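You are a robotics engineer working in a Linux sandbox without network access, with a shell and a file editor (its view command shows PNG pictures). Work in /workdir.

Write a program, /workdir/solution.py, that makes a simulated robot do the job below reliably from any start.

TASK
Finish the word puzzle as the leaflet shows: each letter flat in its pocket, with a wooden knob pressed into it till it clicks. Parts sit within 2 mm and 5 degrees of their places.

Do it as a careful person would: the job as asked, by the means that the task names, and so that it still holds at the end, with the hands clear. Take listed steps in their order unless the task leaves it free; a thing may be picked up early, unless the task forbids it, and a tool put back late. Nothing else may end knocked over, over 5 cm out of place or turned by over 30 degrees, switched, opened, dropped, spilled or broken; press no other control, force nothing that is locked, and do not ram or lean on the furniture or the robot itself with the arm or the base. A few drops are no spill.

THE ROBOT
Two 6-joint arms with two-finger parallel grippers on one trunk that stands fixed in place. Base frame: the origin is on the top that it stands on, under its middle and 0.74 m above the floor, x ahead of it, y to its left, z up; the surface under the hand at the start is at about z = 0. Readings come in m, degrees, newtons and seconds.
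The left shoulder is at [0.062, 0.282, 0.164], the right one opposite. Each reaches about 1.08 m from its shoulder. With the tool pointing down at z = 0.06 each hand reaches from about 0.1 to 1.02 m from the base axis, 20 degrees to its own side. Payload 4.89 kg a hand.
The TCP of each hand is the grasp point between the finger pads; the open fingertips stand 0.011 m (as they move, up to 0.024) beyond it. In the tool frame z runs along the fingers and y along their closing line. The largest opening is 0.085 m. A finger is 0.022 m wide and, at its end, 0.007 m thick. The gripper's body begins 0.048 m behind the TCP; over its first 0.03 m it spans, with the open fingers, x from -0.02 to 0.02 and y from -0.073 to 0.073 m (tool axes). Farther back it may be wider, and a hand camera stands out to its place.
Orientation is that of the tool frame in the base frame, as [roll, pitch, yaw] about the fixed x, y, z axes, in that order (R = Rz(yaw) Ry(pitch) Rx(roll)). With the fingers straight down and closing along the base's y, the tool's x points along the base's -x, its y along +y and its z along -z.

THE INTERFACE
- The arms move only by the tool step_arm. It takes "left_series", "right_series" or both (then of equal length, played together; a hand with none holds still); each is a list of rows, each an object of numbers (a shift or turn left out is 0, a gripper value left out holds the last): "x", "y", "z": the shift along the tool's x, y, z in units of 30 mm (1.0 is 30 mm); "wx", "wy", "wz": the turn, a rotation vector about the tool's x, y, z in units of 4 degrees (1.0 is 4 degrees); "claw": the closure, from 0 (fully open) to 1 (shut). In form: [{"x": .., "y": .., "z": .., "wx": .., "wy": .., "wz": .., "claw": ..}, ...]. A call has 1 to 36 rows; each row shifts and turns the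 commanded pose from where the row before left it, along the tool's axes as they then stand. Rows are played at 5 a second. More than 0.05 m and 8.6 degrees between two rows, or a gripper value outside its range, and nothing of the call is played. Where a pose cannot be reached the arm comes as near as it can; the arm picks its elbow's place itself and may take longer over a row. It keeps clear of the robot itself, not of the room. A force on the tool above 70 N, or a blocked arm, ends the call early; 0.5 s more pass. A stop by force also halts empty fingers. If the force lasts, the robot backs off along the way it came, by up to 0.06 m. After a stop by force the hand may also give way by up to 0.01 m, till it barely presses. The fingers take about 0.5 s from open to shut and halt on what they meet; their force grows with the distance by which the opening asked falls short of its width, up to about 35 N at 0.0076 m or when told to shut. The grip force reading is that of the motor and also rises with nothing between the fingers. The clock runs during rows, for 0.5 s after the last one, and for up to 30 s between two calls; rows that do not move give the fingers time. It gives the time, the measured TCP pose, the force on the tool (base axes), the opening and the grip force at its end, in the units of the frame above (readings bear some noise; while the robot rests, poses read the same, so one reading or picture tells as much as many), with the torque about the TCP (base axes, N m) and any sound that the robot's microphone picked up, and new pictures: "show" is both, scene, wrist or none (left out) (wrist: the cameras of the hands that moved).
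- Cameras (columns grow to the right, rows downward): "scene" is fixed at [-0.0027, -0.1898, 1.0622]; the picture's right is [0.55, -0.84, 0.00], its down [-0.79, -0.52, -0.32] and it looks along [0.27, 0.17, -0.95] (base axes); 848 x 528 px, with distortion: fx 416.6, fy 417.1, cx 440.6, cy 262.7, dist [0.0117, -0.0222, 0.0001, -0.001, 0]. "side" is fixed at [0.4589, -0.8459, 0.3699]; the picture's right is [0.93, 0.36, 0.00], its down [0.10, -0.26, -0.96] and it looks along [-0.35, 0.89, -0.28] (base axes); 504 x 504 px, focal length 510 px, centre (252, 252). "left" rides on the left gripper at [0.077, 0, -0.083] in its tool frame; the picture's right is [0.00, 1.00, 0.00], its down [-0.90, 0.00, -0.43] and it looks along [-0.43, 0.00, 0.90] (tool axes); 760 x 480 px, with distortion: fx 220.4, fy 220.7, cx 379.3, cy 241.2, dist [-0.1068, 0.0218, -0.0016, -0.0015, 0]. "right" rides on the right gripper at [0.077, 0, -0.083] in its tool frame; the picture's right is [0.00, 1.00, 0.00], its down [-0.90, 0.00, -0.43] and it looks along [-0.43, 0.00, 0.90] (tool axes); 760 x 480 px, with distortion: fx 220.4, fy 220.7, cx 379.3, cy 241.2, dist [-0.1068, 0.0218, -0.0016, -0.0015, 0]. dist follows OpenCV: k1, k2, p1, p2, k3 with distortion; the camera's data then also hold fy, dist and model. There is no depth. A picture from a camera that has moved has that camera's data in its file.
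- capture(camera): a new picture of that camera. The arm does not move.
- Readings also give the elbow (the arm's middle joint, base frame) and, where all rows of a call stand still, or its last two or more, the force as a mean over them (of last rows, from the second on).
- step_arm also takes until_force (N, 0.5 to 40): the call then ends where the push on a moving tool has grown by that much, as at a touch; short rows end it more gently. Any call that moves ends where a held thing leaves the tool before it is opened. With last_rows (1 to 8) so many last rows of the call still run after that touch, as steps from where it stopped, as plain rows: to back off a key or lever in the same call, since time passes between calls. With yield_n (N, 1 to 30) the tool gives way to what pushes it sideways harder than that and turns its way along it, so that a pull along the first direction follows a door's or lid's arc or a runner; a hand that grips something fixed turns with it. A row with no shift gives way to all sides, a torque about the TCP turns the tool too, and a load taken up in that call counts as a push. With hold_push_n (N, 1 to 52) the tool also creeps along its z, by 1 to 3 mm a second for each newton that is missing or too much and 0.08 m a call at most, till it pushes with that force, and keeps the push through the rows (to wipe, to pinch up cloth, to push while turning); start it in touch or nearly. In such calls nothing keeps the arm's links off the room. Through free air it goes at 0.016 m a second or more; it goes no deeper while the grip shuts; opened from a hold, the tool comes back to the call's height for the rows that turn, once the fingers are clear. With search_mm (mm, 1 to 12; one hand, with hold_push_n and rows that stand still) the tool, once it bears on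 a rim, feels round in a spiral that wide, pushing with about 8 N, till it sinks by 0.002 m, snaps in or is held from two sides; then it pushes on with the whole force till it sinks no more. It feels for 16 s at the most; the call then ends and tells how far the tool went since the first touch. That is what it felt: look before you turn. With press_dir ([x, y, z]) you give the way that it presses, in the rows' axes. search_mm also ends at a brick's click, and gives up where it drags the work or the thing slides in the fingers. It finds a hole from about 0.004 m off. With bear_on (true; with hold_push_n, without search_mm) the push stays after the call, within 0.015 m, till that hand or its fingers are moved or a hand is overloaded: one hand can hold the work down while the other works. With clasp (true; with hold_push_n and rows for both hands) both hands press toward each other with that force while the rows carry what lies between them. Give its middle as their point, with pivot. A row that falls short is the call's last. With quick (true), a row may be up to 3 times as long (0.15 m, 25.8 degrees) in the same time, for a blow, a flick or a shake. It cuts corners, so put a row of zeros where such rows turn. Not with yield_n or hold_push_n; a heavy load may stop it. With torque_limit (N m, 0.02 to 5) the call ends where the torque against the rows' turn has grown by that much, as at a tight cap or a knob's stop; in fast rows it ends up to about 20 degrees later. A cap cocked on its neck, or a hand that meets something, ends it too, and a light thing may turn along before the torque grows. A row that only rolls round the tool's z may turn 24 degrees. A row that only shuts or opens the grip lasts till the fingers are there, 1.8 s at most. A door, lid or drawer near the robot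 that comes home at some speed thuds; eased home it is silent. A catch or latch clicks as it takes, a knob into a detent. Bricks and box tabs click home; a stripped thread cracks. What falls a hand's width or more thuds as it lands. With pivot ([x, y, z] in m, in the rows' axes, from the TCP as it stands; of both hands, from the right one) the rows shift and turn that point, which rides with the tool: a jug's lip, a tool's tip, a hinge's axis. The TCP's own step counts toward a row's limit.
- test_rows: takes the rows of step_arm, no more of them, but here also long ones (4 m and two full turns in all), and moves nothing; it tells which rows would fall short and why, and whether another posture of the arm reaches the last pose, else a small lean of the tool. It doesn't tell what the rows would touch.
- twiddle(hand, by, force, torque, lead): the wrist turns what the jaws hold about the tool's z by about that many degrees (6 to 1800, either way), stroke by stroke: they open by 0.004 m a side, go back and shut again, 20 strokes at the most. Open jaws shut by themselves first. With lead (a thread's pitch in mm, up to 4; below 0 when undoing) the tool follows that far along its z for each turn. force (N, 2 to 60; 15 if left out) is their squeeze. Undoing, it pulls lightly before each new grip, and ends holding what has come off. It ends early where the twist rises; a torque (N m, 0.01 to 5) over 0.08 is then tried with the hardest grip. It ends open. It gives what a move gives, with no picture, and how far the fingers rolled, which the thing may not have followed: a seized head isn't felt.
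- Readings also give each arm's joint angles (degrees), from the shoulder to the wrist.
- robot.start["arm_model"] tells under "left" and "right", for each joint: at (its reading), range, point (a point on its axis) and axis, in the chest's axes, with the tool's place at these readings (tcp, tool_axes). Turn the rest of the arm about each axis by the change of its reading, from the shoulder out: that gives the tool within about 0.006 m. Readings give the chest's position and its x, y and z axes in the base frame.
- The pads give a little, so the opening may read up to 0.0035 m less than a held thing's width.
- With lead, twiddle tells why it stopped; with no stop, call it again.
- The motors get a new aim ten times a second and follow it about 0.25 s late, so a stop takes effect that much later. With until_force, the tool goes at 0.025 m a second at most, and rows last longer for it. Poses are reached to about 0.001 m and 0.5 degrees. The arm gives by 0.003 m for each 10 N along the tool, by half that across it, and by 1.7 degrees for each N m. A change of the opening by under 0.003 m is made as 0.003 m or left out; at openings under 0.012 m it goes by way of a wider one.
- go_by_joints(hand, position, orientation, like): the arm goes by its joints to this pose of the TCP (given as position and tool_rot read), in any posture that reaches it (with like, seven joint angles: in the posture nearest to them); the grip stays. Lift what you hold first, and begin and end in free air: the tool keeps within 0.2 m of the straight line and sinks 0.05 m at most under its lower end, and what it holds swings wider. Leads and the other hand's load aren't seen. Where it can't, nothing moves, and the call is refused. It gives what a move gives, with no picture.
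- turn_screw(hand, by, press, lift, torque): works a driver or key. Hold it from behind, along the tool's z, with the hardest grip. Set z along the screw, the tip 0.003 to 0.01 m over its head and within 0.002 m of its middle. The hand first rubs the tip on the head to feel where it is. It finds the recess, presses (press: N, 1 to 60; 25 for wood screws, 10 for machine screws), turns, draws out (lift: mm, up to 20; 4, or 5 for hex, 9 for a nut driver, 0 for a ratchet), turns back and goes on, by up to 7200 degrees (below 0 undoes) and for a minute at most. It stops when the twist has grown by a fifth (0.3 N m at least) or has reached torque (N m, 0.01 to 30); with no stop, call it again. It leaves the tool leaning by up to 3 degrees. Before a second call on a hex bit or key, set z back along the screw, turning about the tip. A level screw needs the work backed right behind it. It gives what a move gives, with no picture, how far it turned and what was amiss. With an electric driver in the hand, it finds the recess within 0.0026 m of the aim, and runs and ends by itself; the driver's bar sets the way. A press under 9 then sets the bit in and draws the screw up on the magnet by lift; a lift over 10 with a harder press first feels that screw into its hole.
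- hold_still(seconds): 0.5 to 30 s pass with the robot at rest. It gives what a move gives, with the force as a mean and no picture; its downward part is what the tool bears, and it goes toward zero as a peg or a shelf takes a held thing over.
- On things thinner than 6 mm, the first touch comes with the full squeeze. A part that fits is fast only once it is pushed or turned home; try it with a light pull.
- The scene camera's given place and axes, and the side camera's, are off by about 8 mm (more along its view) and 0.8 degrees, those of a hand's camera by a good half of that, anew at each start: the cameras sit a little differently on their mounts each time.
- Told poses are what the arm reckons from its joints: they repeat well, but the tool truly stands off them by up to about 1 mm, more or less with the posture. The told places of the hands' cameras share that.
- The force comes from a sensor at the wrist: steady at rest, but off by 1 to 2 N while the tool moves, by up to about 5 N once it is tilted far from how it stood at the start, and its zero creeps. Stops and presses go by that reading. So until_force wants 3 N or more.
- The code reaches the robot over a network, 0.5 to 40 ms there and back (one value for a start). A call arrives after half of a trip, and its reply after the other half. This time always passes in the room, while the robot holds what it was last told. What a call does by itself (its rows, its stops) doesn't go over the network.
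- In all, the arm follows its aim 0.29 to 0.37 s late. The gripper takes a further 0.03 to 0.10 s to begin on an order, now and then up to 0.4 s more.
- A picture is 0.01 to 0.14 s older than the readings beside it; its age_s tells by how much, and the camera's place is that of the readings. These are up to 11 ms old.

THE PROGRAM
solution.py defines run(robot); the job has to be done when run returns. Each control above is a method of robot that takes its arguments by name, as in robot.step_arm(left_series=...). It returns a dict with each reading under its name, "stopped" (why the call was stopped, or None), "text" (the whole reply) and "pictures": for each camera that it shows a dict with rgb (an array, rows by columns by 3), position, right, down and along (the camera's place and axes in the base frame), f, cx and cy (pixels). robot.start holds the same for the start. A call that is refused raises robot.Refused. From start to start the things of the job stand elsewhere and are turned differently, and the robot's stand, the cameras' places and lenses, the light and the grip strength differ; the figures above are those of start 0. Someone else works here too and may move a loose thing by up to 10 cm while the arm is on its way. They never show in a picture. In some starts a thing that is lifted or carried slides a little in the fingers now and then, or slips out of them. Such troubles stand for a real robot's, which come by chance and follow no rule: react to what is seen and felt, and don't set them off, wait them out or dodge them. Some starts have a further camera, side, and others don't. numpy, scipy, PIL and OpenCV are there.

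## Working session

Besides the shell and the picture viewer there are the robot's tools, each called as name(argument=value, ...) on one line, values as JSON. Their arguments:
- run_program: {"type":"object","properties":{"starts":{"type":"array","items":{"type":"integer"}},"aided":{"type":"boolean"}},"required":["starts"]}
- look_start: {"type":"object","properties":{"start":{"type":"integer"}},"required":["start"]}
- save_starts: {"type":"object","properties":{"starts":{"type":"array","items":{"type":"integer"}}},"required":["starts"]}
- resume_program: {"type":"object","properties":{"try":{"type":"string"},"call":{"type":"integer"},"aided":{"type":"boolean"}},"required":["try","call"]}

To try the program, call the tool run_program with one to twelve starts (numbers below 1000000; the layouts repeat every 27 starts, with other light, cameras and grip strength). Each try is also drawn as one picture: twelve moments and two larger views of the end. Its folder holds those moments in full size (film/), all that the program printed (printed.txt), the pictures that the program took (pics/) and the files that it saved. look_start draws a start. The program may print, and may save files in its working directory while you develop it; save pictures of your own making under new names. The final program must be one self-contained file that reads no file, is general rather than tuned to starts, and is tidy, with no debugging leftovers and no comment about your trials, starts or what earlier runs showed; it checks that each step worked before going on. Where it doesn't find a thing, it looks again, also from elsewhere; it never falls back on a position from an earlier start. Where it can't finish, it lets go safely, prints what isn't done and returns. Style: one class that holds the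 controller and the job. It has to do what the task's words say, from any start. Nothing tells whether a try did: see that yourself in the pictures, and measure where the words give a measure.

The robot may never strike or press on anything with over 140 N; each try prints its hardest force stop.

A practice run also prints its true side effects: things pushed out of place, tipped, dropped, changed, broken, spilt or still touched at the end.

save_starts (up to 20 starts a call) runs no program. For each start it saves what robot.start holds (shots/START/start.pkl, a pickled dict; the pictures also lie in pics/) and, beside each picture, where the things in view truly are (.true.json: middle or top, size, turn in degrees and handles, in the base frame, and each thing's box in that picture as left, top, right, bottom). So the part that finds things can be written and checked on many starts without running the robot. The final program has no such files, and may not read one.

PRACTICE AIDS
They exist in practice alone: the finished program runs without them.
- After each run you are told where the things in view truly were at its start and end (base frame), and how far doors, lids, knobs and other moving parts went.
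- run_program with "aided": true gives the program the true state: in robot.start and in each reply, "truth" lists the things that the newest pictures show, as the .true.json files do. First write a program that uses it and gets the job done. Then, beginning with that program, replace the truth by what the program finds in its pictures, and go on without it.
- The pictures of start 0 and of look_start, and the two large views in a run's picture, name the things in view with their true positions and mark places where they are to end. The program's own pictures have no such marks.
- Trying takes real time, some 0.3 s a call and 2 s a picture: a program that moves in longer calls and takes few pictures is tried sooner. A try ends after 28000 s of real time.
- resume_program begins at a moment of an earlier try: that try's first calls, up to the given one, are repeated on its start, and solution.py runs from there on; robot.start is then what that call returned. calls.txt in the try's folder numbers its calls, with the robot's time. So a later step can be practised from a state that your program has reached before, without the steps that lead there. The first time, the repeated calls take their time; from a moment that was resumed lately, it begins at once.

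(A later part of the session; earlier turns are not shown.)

```bash
cd /workdir; grep -o 'furn.*' runs/050_start172/log.txt runs/041_start172/log.txt | cut -c1-700; ls runs/050_start172
```

```text
runs/050_start172/log.txt:furn [ 4.7 16.1 11.2] [34.8 70.9  2.8] [ 36.4 -29.5   2.8] [ 60.8 -32.3   5. ] [61.6 72.5  5. ]
runs/041_start172/log.txt:furn [67.1 29.3 11.2] [34.8 70.9  2.8] [ 36.4 -29.1   2.8] [ 60.8 -31.9   5. ] [61.6 72.5  5. ]
calls.txt
film
film.png
log.txt
pics
printed.txt
solution.py
v_000.pkl
v_001.pkl
v_002.pkl
v_003.pkl
v_004.pkl
v_005.pkl
v_006.pkl
v_007.pkl
v_008.pkl
v_009.pkl
v_010.pkl
v_011.pkl
v_012.pkl
v_013.pkl
v_014.pkl
v_015.pkl
v_016.pkl
v_017.pkl
v_018.pkl
v_019.pkl
v_020.pkl
v_021.pkl
v_022.pkl
v_023.pkl
v_024.pkl
v_025.pkl
v_026.pkl
v_027.pkl
v_028.pkl
v_029.pkl
v_030.pkl
v_031.pkl
v_032.pkl
v_033.pkl
v_034.pkl
v_035.pkl
v_036.pkl
v_037.pkl
v_038.pkl
v_039.pkl
v_040.pkl
v_041.pkl
v_042.pkl
v_043.pkl
v_044.pkl
v_045.pkl
v_046.pkl
v_047.pkl
v_048.pkl
v_049.pkl
v_050.pkl
v_051.pkl
v_052.pkl
v_053.pkl
v_054.pkl
v_055.pkl
v_056.pkl
v_057.pkl
v_058.pkl
v_059.pkl
v_060.pkl
v_061.pkl
```

```bash
cd /workdir; wc -l src/*.py; cat src/d_find.py
```

```text
   305 src/a_geom.py
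   199 src/b_shapes.py
   258 src/c_camera.py
   164 src/d_find.py
   153 src/d_grips.py
    51 src/dev_collect.py
    22 src/dev_collect2.py
    16 src/dev_flip.py
    81 src/dev_log.py
   215 src/e_motion.py
   513 src/f_job.py
  1977 total


def hand_pieces(opening):
    """Convex pieces, in the tool's axes, that cover what a hand's camera sees of that hand."""
    def bar(*ends):
        return np.linspace(*(grid([-x, x], [y0, y1], [z]) for x, y0, y1, z in ends), 8).reshape(-1, 3)

    half, tip = opening / 2, fingertip(opening)
    pad = bar((PAD_HALF_WIDTH, half, half + 0.008, tip), (PAD_HALF_WIDTH, half, half + 0.009, tip - 0.038))
    inner_link = bar((0.0125, half, half + 0.012, tip - 0.041), (0.02, 0.005, 0.026, -0.085))
    outer_link = bar((0.007, half + 0.01, half + 0.032, tip - 0.044), (0.007, 0.015, 0.072, -0.068 - 0.4 * half))
    body = bar((0.018, -0.027, 0.027, -0.053), (0.038, -0.04, 0.04, -0.08))
    return [body] + [piece * [1, side, 1] for piece in (pad, inner_link, outer_link) for side in (-1, 1)]


def best(rated_poses):
    return max(rated_poses, key=lambda pair: pair[0])


def fit_mounting(views, rough):
    """The board's pose, fitted together with the correction of the views' camera; None, and no correction, if that fails."""
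    shape, camera = SHAPES["board"], views[0].camera
    searched = (find_flat([view], shape, place(rough), 0.17, 2.5 * MM, 3)[1] for view in views[::-1])
    for guess in itertools.chain([rough], searched):
        for pose in (guess, guess @ frame(0 * UP, 180)):
            for count in range(1, len(views) + 1):
                pose = fit(views[:count], shape, pose, FLAT, (12, 8, 5, 3, 2), calibrate=True)
            pose = fit(views, shape, pose, FLAT, (2, 1.5, 1.5), calibrate=True)
            if agreement(views, shape, pose) > 0.8:
                return pose
            camera.correction = np.eye(4)
    return None


def afloat(points, solids):
    """From 0 to 1, how far a thing with these points is from resting on the table or on flat things."""
    sunk = (ground(points, solids, 2 * MM) - points[:, 2]).max()
    return ramp(max(solid_gap(points, solids + [TABLE]).min(), sunk), 2 * MM, 7 * MM)


def find_part(views, thing, board, solids):
    """(agreement, pose) of a flat part near where it was: on table or board, in its pocket, propped up or face down."""
    shape, floor, side = SHAPES[thing.name], middle(thing) * [1, 1, 0], side_of(thing)
    sides = (FACE_UP, FACE_DOWN) if thing.name in LOPSIDED else (side,)
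    by_board = thing.name in WORD and outline_gap(SHAPES["base"], carried(inverse(board), floor[None]))[0] < 0.05

    def rated(pose, doubt=0.0):
        return agreement(views, shape, pose) - doubt - afloat(carried(pose, points_of(thing.name)), solids), pose

    found = [rated(fit(views, shape, frame(place(thing.pose) * [1, 1, 0], yaw(thing.pose @ side)) @ side, FLAT))]
    if by_board:
        found.append(rated(fit(views, shape, board @ POCKET[thing.name] @ side, NEAR_FLAT)))
    if best(found)[0] < 0.8:
        found += [rated(find_flat(views, shape, floor + level * UP, 0.13, 2.5 * MM, side=side)[1], 0.03)
                  for level in (0.0, BOARD_TOP)[:1 + by_board] for side in sides]
    if thing.name in WORD:
        found += [rated(fit(views, shape, pose, ASKEW, (6, 5, 4, 3, 2, 1.5)), 0.06) for _, pose in found]
    return best(found)


def knob_spots(views, solids, centre, half, step):
    """(strength, point) of the wood-coloured spots with edges that the board does not account for, best first."""
    def measure(view, pixels):
        like, field = (sample(layer, pixels) for layer in layers(view, "wood"))
        blur = np.maximum(step * view.focal[0] / length(points - place(eye_pose(view))), 1)
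        apart = np.abs(sample(view.backdrop, pixels)) > 2.5 * blur
        edged = ramp(length(saturated_slope(field, step, 30.0)), 0.25, 0.75) * cv2.GaussianBlur(like, (0, 0), 1.0)
        return np.dstack([edged * apart, apart])

    points = plane(centre * [1, 1, 0], half, step)
    points[..., 2] = cv2.GaussianBlur(ground(points, solids, -2 * MM), (0, 0), 4 * MM / step) + 7 * MM
    edged, apart = cv2.split(cv2.GaussianBlur(evidence(views, measure, points), (0, 0), 5.5 * MM / step))
    strength = edged / (apart + 0.2)
    return [(strength[cell], points[cell]) for cell in peaks(strength, 9 * MM / step, 0.22, 10)]


def fit_knob(views, solids, spot):
    """(agreement, pose) of a knob at a spot: lying on what is under it, or else propped up or standing."""
    shape = SHAPES["knob"]

    def rated(pose, doubt=0.0):
        return agreement(views, shape, pose) - doubt - 0.5 * afloat(carried(pose, KNOB_POINTS), solids), pose

    def lying(pose, reaches):
        return fit(views, shape, rested(pose, solids), RESTING, reaches)

    def slid(pose):
        return [rated(lying(lying(pose @ frame(vec(slide * MM, 0, 0)), (2, 2)), (1.5, 1.5))) for slide in (-6, -3, 0, 3, 6)]

    guesses = [lying(frame(spot - 7 * MM * heading(angle), angle), (6, 4, 3)) for angle in range(0, 360, 30)]
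    guesses.sort(key=lambda pose: -rated(pose)[0])
    found = [result for pose in guesses[:3] for result in slid(pose)]
    if 0.45 < best(found)[0] < 0.95:
        found += [result for turn in (168, 180, 192)
                  for result in slid(best(found)[1] @ frame(vec(7 * MM, 0, 0), turn) @ frame(vec(-7 * MM, 0, 0)))]
    found += [rated(fit(views, shape, pose, LOOSE), 0.06) for pose in guesses[:3]]
    floor = spot * [1, 1, 0] + ground(spot[None], solids) * UP
    found += [rated(fit(views, shape, frame(floor + height * UP, 0, dip), LOOSE), 0.1)
              for height, dip in ((5 * MM, -90), (19 * MM, 90))]
    return best(found)


def same_knob(pose, other):
    return solid_gap(carried(pose, vec([0, 7, 14], 0, 0) * MM), knob_solids(other)).min() < 0


def standing_knob(views, solids, letter):
    """The pose of a knob that stands in a letter's hole, straight or cocked; None too if one lying there fits better."""
    hole = hole_of(letter)
    leans = [(0, 0, PEG_ROOT), (0, 0, PEG_TIP - 2 * MM), *grid(np.arange(0, 360, 60), [10, 20], [PEG_TIP - 2 * MM])]
    guesses = [frame(hole, azimuth, 90 - lean) @ frame(vec(-height, 0, 0)) for azimuth, lean, height in leans]
    poses = [fit(views, SHAPES["knob"], pose, STANDING, (3, 2, 1.5, 1.5)) for pose in guesses]
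    score, pose = best([(agreement(views, SHAPES["knob"], pose), pose) for pose in poses])
    if score < 0.6:
        return None
    rivals = [fit_knob(views, solids, spot) for _, spot in knob_spots(views, solids, hole, 0.025, 1.2 * MM)[:2]]
    beaten = any(better > score and dip_of(other) < 45 and solid_gap(hole + HEAD_RADIUS * UP, knob_solids(other)) < 4 * MM
                 for better, other in rivals)
    return None if beaten else pose


def find_knobs(views, solids, centre, half):
    """Poses of the knobs within a half size of a point."""
    found = [fit_knob(views, solids, spot) for _, spot in knob_spots(views, solids, centre, half, 1.2 * MM)[:5]]
    poses = []
    for score, pose in sorted(found, key=lambda pair: -pair[0]):
        doubt = 0.25 * ramp(length((place(pose) - centre)[:2]), 0.045, 0.08)
        if score - doubt > 0.62 and not any(same_knob(pose, other) for other in poses):
            poses.append(pose)
    return poses


def find_tall(views, bands, centre, angles, count):
    """(score, pose) of tall things, known by level bands (height, outlines) in which all views show the same edges."""
    step, scores = 4 * MM, 0.0
    for height, loops in bands:
        points = plane(centre + height * UP, (0.55, 0.8), step)
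        pixels = [project(view, points) for view in views]
        shown = np.array([sample(view.open, at) for view, at in zip(views, pixels)])
        slopes = shown[..., None] * [saturated_slope(sample(view.light, at), step, 6.0) for view, at in zip(views, pixels)]
        shared = (dot(slopes.sum(0), slopes.sum(0)) - dot(slopes, slopes).sum(0)) / (shown.sum(0) ** 2 - shown.sum(0) + 2)
        stencils = [stencil(loops, angle, step) for angle in angles]
        scores = scores + np.array([cv2.filter2D(np.float32(shared), -1, band / band.sum() / len(bands),
                                                 borderType=cv2.BORDER_CONSTANT) for band in stencils])
    return [(scores[:, i, j].max(), frame(points[i, j] * [1, 1, 0], angles[scores[:, i, j].argmax()]))
            for i, j in peaks(scores.max(0), 0.2 / step, 0.0, count)]


def rectangle(half_x, half_y, x=0.0):
    return vec(x + half_x * np.array([1, -1, -1, 1]), half_y * np.array([1, 1, -1, -1]), 0)


def find_furniture(views, board):
    """Solids round the leaflet, which leans back behind the board, and the supply boxes to either side."""
    centre, slope = place(board) + [0.1, 0, 0], np.tan(np.radians(LEAFLET_SLOPE))
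    bands = [(z, [rectangle(2.5 * MM, LEAFLET_HALF[1], z / slope)]) for z in np.arange(0.015, 0.25, 0.02)]
    solids = [solid(foot @ frame(0 * UP, 0, -LEAFLET_SLOPE) @ frame(LEAFLET_HALF * [1, 0, -1]), LEAFLET_HALF + [0, 0.015, 0],
                    5 * MM) for _, foot in find_tall(views, bands, centre, np.arange(-36, 37, 2), 1)]
    for half in BOX_HALVES:
        rim = [rectangle(*half[:2] + 3 * MM), rectangle(*half[:2] - 3 * MM)]
        solids += [solid(shifted(foot, half[2] * UP), half, 8 * MM)
                   for score, foot in find_tall(views, [(2 * half[2], rim)], centre, np.arange(0, 180, 3), 6)
                   if score > 0.12 and abs(place(foot)[1] - centre[1]) > 0.38]
    return solids
```

```bash
cd /workdir; cat src/f_job.py
```

```text
    def close_views(self, target, count=3, height=0.138):
        views = []
        for _ in range(count):
            views += filter(None, [self.look_at(target + self.random.normal(size=3) * 4 * MM, height, apart_from=views)])
        return views

    def wide_views(self, again=False):
        """Pictures of the whole table: from set places at first, from nearer and elsewhere when looking again."""
        if again:
            targets = grid([0.1, 0.36], [-0.2, 0.03, 0.26, 0.47], [0]) + self.random.normal(size=(8, 3)) * [0.03, 0.03, 0]
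            return list(filter(None, (self.look_at(target, 0.3) for target in targets)))
        tools = [tool_frame(vec(x, y, z), 180, lean) @ frame(-CAMERA) for x, y, z, lean in SURVEY]
        return [self.table_view(self.picture()) for tool in tools if self.travel(joints_for(self.hand, tool))]

    # ------------------------------------------------------------ knowing what lies where

    @property
    def camera(self):
        return self.cameras[self.hand]

    @property
    def to_do(self):
        return [name for name in WORD if name not in self.fixed]

    def things(self):
        return [*self.flats.values(), *self.knobs, *self.fixed.values()]

    def level_solids(self, without=None):
        return ([flat_solid(name, self.camera.board) for name in ("board", "base", "stops")]
                + [flat_solid(flat.name, flat.pose) for flat in self.flats.values() if flat is not without])

    def solids(self, without=None):
        knobs = [body for knob in self.things() if knob.name == "knob" and knob is not without for body in solids_of(knob)]
        return [MAST_FOOT, *self.furniture, *self.level_solids(without), *knobs]

    def board_only(self, view):
        """A view without the parts that hide some of the board."""
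        return cover(view, [carried(thing.pose, points_of(thing.name)) for thing in self.things()])

    def calibrate(self, board):
        """Fits the board's pose and the camera's mounting together, to pictures of the board from all round."""
        views = [self.look_at(place(board) + [0, aside, 0], height, azimuth + np.arange(-30, 31, 15), [lean])
                 for azimuth, aside, height, lean in BOARD_VIEWS]
        views = list(filter(None, views))
        views += self.close_views(place(board), len(BOARD_VIEWS) - len(views), 0.18)
        if self.camera.white is None:
            self.camera.white = table_tint(views, plane(place(board), 0.25, 5 * MM))
        self.camera.board = fit_mounting([self.board_only(view) for view in views], board) if views else None
        return views

    def survey(self):
        """Finds the board, the furniture and all the parts."""
        table = vec(0.25, 0.1, 0)
        for attempt in range(4):
            views = self.wide_views(again=attempt > 0)
            self.camera.white = table_tint(views, plane(table, (0.25, 0.4), 5 * MM))
            score, board = find_flat(views, SHAPES["board"], table, (0.3, 0.45), 4 * MM, 6)
            near_views = self.calibrate(board) if score > 0.4 else []
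            if self.camera.board is not None:
                self.furniture = find_furniture(views, self.camera.board)
                pieces = [piece for body in self.furniture for piece in solid_pieces(body)]
                self.scan([cover(view, pieces) for view in views + near_views])
                return
        raise RuntimeError("the board is not to be found")

    def scan(self, views):
        """Notes the letters, the block and whatever may be a knob, anywhere on the table."""
        centre = place(self.camera.board) + [0.03, 0, 0]
        for name in (*WORD, "block"):
            if name not in self.flats:
                score, pose = find_flat(views, SHAPES[name], centre, 0.25 if name == "block" else (0.34, 0.52), 3 * MM, 6)
                if score > 0.2:
                    self.flats[name] = part(name, pose)
        for strength, spot in knob_spots(self.knob_views(views), self.level_solids(), centre, (0.34, 0.52), 2 * MM):
            self.suspect_knob(spot, strength)

    def suspect_knob(self, spot, rank):
        if all(length((spot - middle(knob))[:2]) > 0.02 for knob in self.knobs) and self.in_the_open(spot):
            self.knobs.append(part("knob", frame(spot - [7 * MM, 0, 0]), rank))

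    def in_the_open(self, point):
        off_the_stand = (segment_gap(point, point, STAND.a, STAND.b) > STAND.radius).all()
        return off_the_stand and solid_gap(point, self.furniture) > 8 * MM

    def knob_views(self, views):
        return [with_backdrop(view, self.camera.board, self.flats.values()) for view in views]

    def follow_board(self, views):
        """The board has a little play between its stops."""
        self.camera.board = fit([self.board_only(view) for view in views], SHAPES["board"], self.camera.board, BOARD_PLAY)

    def inspect(self, centre):
        """Looks closely at the things round a point; those that are not there any more are forgotten."""
        def near(thing, reach=0.04):
            return length((middle(thing) - centre)[:2]) < reach

        views = self.close_views(centre)
        if not views:
            self.knobs = [knob for knob in self.knobs if not near(knob, 0.01)]
            raise RuntimeError("no picture can be taken of a part")
        if ground(centre[None], self.level_solids()[:3]).any():
            self.follow_board(views)
        flats = [flat for flat in self.flats.values() if near(flat, 0.11) and flat.name not in self.fixed]
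        for flat in flats:
            score, pose = find_part(views, flat, self.camera.board, self.level_solids(flat))
            if score > 0.45 and (near(flat) or not flat.seated):
                flat.pose = pose
                flat.fresh, flat.seated = near(flat), self.in_pocket(flat)
            elif near(flat, 0.02):
                del self.flats[flat.name]
        views = self.knob_views(views)
        letters = [flat for flat in flats if flat.name in WORD and flat.fresh and near(flat)]
        standing = [standing_knob(views, self.level_solids(), letter) for letter in letters]
        standing = [pose for pose in standing if pose is not None]
        views = [cover(view, [carried(pose, 1.15 * KNOB_POINTS) for pose in standing]) for view in views]
        found = [part("knob", pose) for pose in standing + find_knobs(views, self.level_solids(), centre, 0.065)
                 if self.in_the_open(middle(part("knob", pose)))]
        for knob in found:
            knob.fresh = near(knob)
        self.knobs = found + [knob for knob in self.knobs if not near(knob, 0.04)
                              and all(length(middle(knob) - middle(new)) > 0.015 for new in found)]

    def pocket(self, name):
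        return self.camera.board @ POCKET[name]

    def in_pocket(self, flat):
        return flat.name in WORD and (np.abs(to_twist(inverse(self.pocket(flat.name)) @ flat.pose)) < SEAT).all()

    def perched(self, knob):
        """Whether a knob lies on the board or on another thing, and not on the table alone."""
        under = ground(carried(knob.pose, vec([0, 9, 20], 0, 0) * MM), self.level_solids(), MM)
        return under.max() > 0 or (knob.rank == 1 and abs(dip_of(knob.pose) - LYING_DIP) > 9)

    # ------------------------------------------------------------ planning

    def homes(self, thing, others):
        """The poses, with their costs, in which a thing is to be let go.

        A knob's peg is at the mouth of the next hole; a letter that lies face down is about to tip over on bare table.
        """
        if face_down(thing):
            return spare_places(thing, others, TIPPING_DIP, (0, 90, 180, 270))
        if thing.name in WORD:
            return self.pocket(thing.name)[None], np.zeros(1)
        letter = self.flats.get(self.to_do[0])
        pose = letter.pose if letter and letter.seated else self.pocket(self.to_do[0])
        return frame(hole_of(part(self.to_do[0], pose)) + PEG_TIP * UP, np.arange(0, 360, 15), 90), np.zeros(24)

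    def varied_grips(self, hand, thing, others, for_setting=False):
        """The free grips on a thing; those like one that has failed cost more, and setbacks stir the order."""
        grips = free_grips(hand, thing, others, for_setting)
        cost = grips.cost + self.random.random(len(grips.cost)) * 1.5 * max(self.setbacks - 1, 0)
        for tool in self.failed_grips:
            cost += 4 * (length(place(grips.tool - tool)) < 0.02) * (dot(grips.tool[:, :3, :3], tool[:3, :3]).sum(1) > 2.85)
        return altered(grips, cost=cost)

    def way_home(self, thing, others):
        """(grip, goal) by which the right hand can bring a thing straight to its place, or None."""
        goals, costs = self.homes(thing, others)
        costs += self.random.random(len(goals)) * self.setbacks
        way = delivery("right", self.varied_grips("right", thing, others, for_setting=True), goals, costs, others)
        return way and (way[0], goals[way[1]])

    def way_aside(self, hand, thing, others):
        """(grip, goal) by which a hand can lay a thing on bare table, best where it has a way home from; or None."""
        grips = self.varied_grips(hand, thing, others)
        goals, costs = spare_places(thing, others, LYING_DIP if thing.name == "knob" else 180 * face_down(thing))
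        first = way = delivery(hand, grips, goals, costs, others)
        for _ in range(30):
            if way is None or self.way_home(altered(thing, pose=goals[way[1]]), others):
                break
            tried = goals[way[1]]
            costs[(np.abs(wrap(yaw(goals) - yaw(tried))) < 1) & (length(place(goals) - place(tried)) < 0.1)] = np.nan
            way = delivery(hand, grips, goals, costs, others)
        way = way or first
        return way and (way[0], goals[way[1]])

    # ------------------------------------------------------------ handling

    def hover_over(self, tool):
        for thing in self.things():
            thing.fresh = False
        if not self.travel(joints_for(self.hand, shifted(tool, HOVER * UP))):
            self.check_grip()
            raise RuntimeError("the arm did not get where it was going")

    def approach(self, tool, height):
        """Down to a little over a pose, and exactly there."""
        over = shifted(tool, height * UP)
        if not self.play([over], stride=0.012, until_force=3 * TOUCH):
            self.check_grip()
            raise RuntimeError("the hand was held up on its way down")
        self.settle(over)

    def come_down_to(self, thing, tool, opening):
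        """Checks from above that a thing is still there and brings the tool near; gives the tool pose as it has to be."""
        self.narrow_on_the_way(opening)
        self.hover_over(tool)
        views, shape = self.knob_views([self.picture()]), SHAPES[thing.name]
        pose = fit(views, shape, thing.pose, NEAR_LYING if thing.name == "knob" else NEAR_FLAT, (3, 2, 1.5))
        shift = (middle(altered(thing, pose=pose)) - middle(thing)) * [1, 1, 0]
        turn = length(to_twist(inverse(pose) @ thing.pose)[3:])
        if agreement(views, shape, pose) < 0.45 or length(shift) > 3 * MM or turn > 8:
            raise RuntimeError("a part is not where it was")
        thing.pose = shifted(thing.pose, shift)
        self.approach(shifted(tool, shift), 0.02)
        return shifted(tool, shift)

    def take(self, thing, grip):
        """Grips a thing and lifts it."""
        self.tried_grips = [grip.tool]
        short = self.lower(self.come_down_to(thing, grip.tool, grip.opening))
        if short > 2.5 * MM:
            raise RuntimeError("the fingers came down on something")
        if self.readings["stopped"]:
            self.play([shifted(self.tool(), 0.8 * MM * UP)])
        self.set_opening(grip.width - SQUEEZE if grip.width > 2 * SQUEEZE else 0.0)
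        self.held = Record(thing=thing, grip=grip, source=self.tool(), pose=inverse(self.tool()) @ thing.pose)
        self.held.pose[1, 3] = grip.held[1, 3]
        self.load = carried(self.held.pose, points_of(thing.name))
        if abs(self.width() - grip.width) > 4.5 * MM:
            raise RuntimeError("the grip is not the one planned")
        self.rise()
        self.check_grip()

    def gripping(self):
        return self.width() > self.opening[self.hand] + 5 * MM

    def check_grip(self):
        if self.held and not self.gripping():
            raise RuntimeError("a part has slipped out")

    def nudge_clear(self, knob, nudge):
        """Moves a knob a little way with the shut fingertips, away from what it lies against."""
        back = backed_off(nudge.tool)
        self.narrow_on_the_way(0.0)
        self.hover_over(shifted(nudge.tool, back))
        self.approach(shifted(nudge.tool, back), 0.02)
        self.approach(nudge.tool, 6 * MM)
        placed = abs(self.lower(shifted(nudge.tool, -nudge.depth * UP)) - nudge.depth) < 2 * MM
        if placed:
            start = shifted(self.tool(), -0.4 * nudge.depth * UP)
            self.play([start, shifted(start, nudge.stroke)], stride=0.002, until_force=3 * TOUCH)
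            knob.pose = shifted(knob.pose, nudge.stroke / 2)
        self.play([shifted(self.tool(), 6 * MM * UP), shifted(self.tool(), back + 0.02 * UP)], stride=0.012)
        self.rise()
        if not placed:
            raise RuntimeError("the fingers did not come down where they should")

    def look_in_hand(self):
        """Measures how the held thing sits in the fingers; gives the picture."""
        self.check_grip()
        held, view = self.held, self.picture()
        shape, pose = LIFTED[held.thing.name], self.tool() @ held.pose
        firm, slid = (HELD_KNOB, SLID_KNOB) if held.thing.name == "knob" else (HELD_LETTER, SLID_LETTER)
        near = fit([view], shape, pose, firm, (3, 2, 1.5, 1.5))
        far = fit([view], shape, pose, slid, (8, 6, 4, 3, 2, 1.5, 1.5))
        near_score, far_score = agreement([view], shape, near), agreement([view], shape, far)
        held.thing.pose = far if far_score > near_score + 0.2 else near
        held.pose = inverse(self.tool()) @ held.thing.pose
        if max(near_score, far_score) < 0.35:
            raise RuntimeError("a part has shifted in the fingers")
        return view

    def let_go(self):
        thing = self.held.thing
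        thing.pose = self.tool() @ self.held.pose
        thing.pose = shifted(thing.pose, min(0.04 - middle(thing)[2], 0.0) * UP)
        self.set_opening(min(max(self.held.grip.opening, self.width() + 4 * MM), FULL_OPENING))
        self.held, self.load = None, np.empty((0, 3))
        self.rise()

    def set_down(self, tool):
        self.hover_over(tool)
        self.lower(shifted(tool, -4 * MM * UP))
        self.let_go()
        self.setbacks = 0

    def aim_home(self, goal):
        """The tool pose that brings the held thing to a pose given in the board's axes, measured from right above."""
        self.hover_over(self.camera.board @ goal @ inverse(self.held.pose))
        self.follow_board([self.table_view(self.look_in_hand())])
        tool = self.camera.board @ goal @ inverse(self.held.pose)
        spare = room(self.hand, shifted(tool, 6 * MM * UP)[None], self.held.grip.opening, self.solids(self.held.thing))[0]
        if spare < -2 * MM:
            raise RuntimeError("a part sits badly in the fingers")
        return tool

    def lay_in(self, letter):
        """Lowers the held letter into its pocket, and lets go only if it has gone in."""
        for x, y in ((0, 0), (0, 0), (0, 1.4), (0, -1.4), (1.4, 0), (-1.4, 0)):
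            tool = self.aim_home(POCKET[letter.name] @ frame(vec(x, y, 0) * MM))
            self.approach(tool, 0.011)
            if self.lower(shifted(tool, -2 * MM * UP)) < 5.7 * MM:
                return self.let_go()
            self.rise()
        self.suspect_knob(middle(part(letter.name, self.pocket(letter.name))), 0.5)
        raise RuntimeError(f"the {letter.name} does not go into its pocket")

    def stand_in(self, letter, goal):
        """Feels for the hole with the held knob's peg, which goes deeper there than beside it, and leaves it standing.

        A peg may also catch in the hole without going deep; then it is held up early at the next try.
        """
        tool = self.aim_home(inverse(self.camera.board) @ goal)
        letter.seated = False
        beside = shifted(tool, 6.5 * MM * letter.pose[:3, 1])
        self.approach(beside, 6 * MM)
        level = self.lower(shifted(beside, -5 * MM * UP)) - 5 * MM
        if abs(level) > 4 * MM:
            raise RuntimeError(f"the peg does not touch the {letter.name} where it should")
        for offset in carried(frame(0 * UP, yaw(tool)), PECKS):
            last, over = self.tool(), shifted(tool, offset + (level + 2.5 * MM) * UP)
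            self.play([shifted(last, 2.5 * MM * UP), over])
            self.settle(over)
            depth = 5 * MM - self.lower(shifted(over, -7.5 * MM * UP))
            self.check_grip()
            caught_before = depth < -1.2 * MM
            if caught_before:
                self.play([shifted(last, -depth * UP)])
            if caught_before or depth > 0.8 * MM:
                return self.wedge_in(place(tool)[2] + level - 3.2 * MM)
        raise RuntimeError(f"the peg does not find the hole of the {letter.name}")

    def wedge_in(self, height):
        """Pushes the held knob in till the tool is down at a height where it will stand alone, eases off and lets go."""
        for force in SEATING_FORCES:
            self.send([{}] * 5, hold_push_n=force, press_dir=(-self.tool()[2, :3]).tolist())
            if place(self.tool())[2] < height or not self.gripping():
                break
        self.aim[self.hand] = self.tool()
        self.play([shifted(self.tool(), GIVE * force * UP)])
        self.let_go()

    def press(self, knob, letter):
        """Presses a standing knob home with the shut fingertips, which draw it over the hole and rock it if it jams."""
        hole = hole_of(letter)
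        tools = tool_frame(vec(*place(knob.pose)[:2], hole[2] + PEG_ROOT + HEAD_TOP), np.arange(0, 360, 15))
        tools = tools @ frame(-fingertip(0.0) * UP)
        tools = tools[room(self.hand, tools, 0.0, self.solids(knob)) > 0]
        knob.fresh = False
        self.narrow_on_the_way(0.0)
        number = self.go_to_any(shifted(tools, HOVER * UP), self.random.random(len(tools)) * self.setbacks)
        if number is None:
            raise RuntimeError("there is no room to press a knob")
        deepest = shifted(tools[number], -3 * MM * UP)
        self.approach(tools[number], 0.011)
        if self.lower(deepest) < MM:
            raise RuntimeError(f"there is no knob in the {letter.name}")
        for force in PRESS_FORCES:
            rocking = hole + 2 * MM * heading(np.arange(0, 361 * (force > 25), 30))
            path = np.r_[np.linspace(place(self.tool()), hole, 4), rocking, [hole] * 5]
            shifts = np.diff(path, axis=0) * [1, 1, 0] @ self.tool()[:3, :3] / 0.03
            rows = [{"x": x, "y": y} for x, y, _ in shifts.tolist()]
            if self.send(rows, hold_push_n=force)["stopped"] or (letter.name in self.clicked and force > SEATING_FORCES[0]):
                break
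        self.aim[self.hand] = self.tool()
        self.play([shifted(self.tool(), (GIVE * force + 4 * MM) * UP)])
        proud = self.lower(shifted(self.tool(), (place(deepest) - place(self.tool()))[2] * UP)) - 3 * MM
        self.rise()
        clicked = letter.name in self.clicked
        if not (proud < 2.5 * MM if clicked else -2.2 * MM < proud < 1.2 * MM):
            raise RuntimeError(f"the knob does not go home in the {letter.name}")
        if not clicked and letter.name not in LOPSIDED:
            letter.pose, letter.seated = letter.pose @ FACE_DOWN, False
            raise RuntimeError(f"the knob sinks in without a click, so the {letter.name} lies face down")
        self.knobs = [other for other in self.knobs if other is not knob]
        self.fixed[letter.name] = altered(knob, pose=frame(hole + PEG_ROOT * UP, 0, 90))
        self.setbacks = 0

    # ------------------------------------------------------------ the job

    def put_aside(self, thing):
        """Lays a thing on bare table; where the hand cannot take it, sees to it that it can be taken."""
        others = self.solids(thing)
        way = self.way_aside(self.hand, thing, others)
        hemmed_in = thing.name == "knob" and solid_gap(place(thing.pose), others) < (0.025 if way else 0.04)
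        on_table = place(thing.pose)[2] < HEAD_RADIUS + 2 * MM
        doubtful = way is None or (on_table and (way[0].cost > 8 or self.setbacks % 4 == 3))
        to_nudge = hemmed_in and doubtful and self.setbacks % 4 != 2

        def nudge_by(hand):
            return to_nudge and (roll(hand, thing, others) or (way is None and shove(hand, thing, others)))

        nudge = nudge_by(self.hand)
        if nudge:
            self.setbacks += 1
            return self.nudge_clear(thing, nudge)
        if way:
            self.take(thing, way[0])
            return self.set_down(way[1] @ inverse(way[0].held))
        if self.hand == "right" and (self.way_aside("left", thing, others) or nudge_by("left")):
            return self.hand_over(thing)
        loose = [other for other in [*self.knobs, *self.flats.values()] if other is not thing and other.name != "block"
                 and other.rank == 1 and not other.seated and length(middle(other) - middle(thing)) < 0.08]
        for other in sorted(loose, key=lambda other: length(middle(other) - middle(thing))):
            if self.way_aside(self.hand, other, self.solids(other)):
                return self.put_aside(other)
        thing.fresh = False
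        raise RuntimeError("no grip can be had on a part")

    def hand_over(self, thing):
        """Has the left hand bring a thing to where the right one can take it."""
        board, centre = self.camera.board, middle(thing)
        self.take_turn("left")
        if self.camera.board is None:
            self.calibrate(board)
        if self.camera.board is None:
            raise RuntimeError("the left camera does not make out the board")
        thing.fresh = False
        self.inspect(centre)
        alike = [other for other in self.things() if other.name == thing.name and other.fresh]
        if alike:
            self.put_aside(min(alike, key=lambda other: length(middle(other) - centre)))

    def next_thing(self, letter):
        """What has to be dealt with next for a letter to lie in its pocket with a knob in it; None if it is lost."""
        def promise(knob):
            trouble = sum(length(middle(knob) - spot) < 0.02 for spot in self.troubles)
            return knob.rank + 9 * stands_in(knob, letter) + (length(middle(knob) - middle(letter)) < 0.05) - 0.3 * trouble

        if letter.seated:
            return max(self.knobs, default=None, key=lambda knob: promise(knob) + 0.5 * knob.fresh)
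        pocket = middle(part(letter.name, self.pocket(letter.name)))
        perched = [knob for knob in self.knobs if self.perched(knob) and not stands_in(knob, letter)]
        in_the_way = [knob for knob in perched if promise(knob) > -0.3
                      and (length(middle(knob) - middle(letter)) < 0.06 or length(middle(knob) - pocket) < 0.1)]
        return letter if not letter.fresh and self.in_pocket(letter) else (in_the_way + [letter])[0]

    def step(self, name):
        """Takes one step toward a letter's lying in its pocket with a knob pressed into it."""
        self.tried_grips = []
        self.take_turn("right")
        letter = self.flats.get(name)
        thing = letter and self.next_thing(letter)
        if thing is None:
            return self.scan(self.wide_views(again=True))
        self.focus = middle(thing)
        if not thing.fresh:
            return self.inspect(self.focus)
        if thing.name == "knob" and stands_in(thing, letter):
            return self.press(thing, letter)
        ready = thing is letter or (letter.seated and not self.perched(thing))
        way = ready and self.setbacks % 4 != 3 and self.way_home(thing, self.solids(thing))
        if not way:
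            return self.put_aside(thing)
        self.take(thing, way[0])
        if face_down(thing):
            return self.set_down(way[1] @ inverse(way[0].held))
        return self.lay_in(letter) if thing is letter else self.stand_in(letter, way[1])

    def look_over(self):
        """Checks that the finished letters still lie in their pockets; those that don't are to be done again."""
        def shown_at(home, name, views):
            return views and agreement(views, SHAPES[name], fit(views, SHAPES[name], home, NEAR_FLAT)) > 0.6

        overview = self.close_views(place(self.camera.board), height=0.19)
        for name in WORD:
            home = self.pocket(name)
            if not (shown_at(home, name, overview) or shown_at(home, name, self.close_views(place(home)))):
                self.knobs.append(self.fixed.pop(name))
                self.flats[name].seated = False

    def recover(self):
        """After a setback: puts back what the hand holds, and clears the hand from the table."""
        self.setbacks += 1
        self.troubles.append(self.focus)
        self.failed_grips += self.tried_grips
        if self.held is not None:
            self.send([{}] * 2)
            source = self.held.source
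            if self.gripping() and length(place(self.tool()) - place(source)) > 3 * MM:
                self.rise()
                self.travel(joints_for(self.hand, shifted(source, HOVER * UP)))
                self.lower(shifted(self.tool(), (place(source) - place(self.tool()))[2] * UP))
            self.let_go()
        self.rise()

    def work(self):
        for hand in MIRROR:
            self.hand = hand
            self.rise(0.33)
            if hand == "right":
                self.travel(DRAWN_IN)
        self.take_turn("right")
        self.survey()
        for _ in range(MOST_STEPS):
            name = self.to_do[0]
            try:
                self.step(name)
            except self.mishaps as setback:
                print(f"Setback at the {name}: {setback}.")
                self.recover()
            if not self.to_do:
                self.look_over()
            if not self.to_do:
                return
            if self.setbacks > MOST_SETBACKS:
                break
        raise RuntimeError("there were too many setbacks")

    def run(self):
        try:
            self.work()
        except self.mishaps as trouble:
            self.recover()
            print(f"Not finished, as {trouble}. Still to do: {', '.join(self.to_do)}.")
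        self.rise(0.15)


def run(robot):
    WordPuzzle(robot).run()
```

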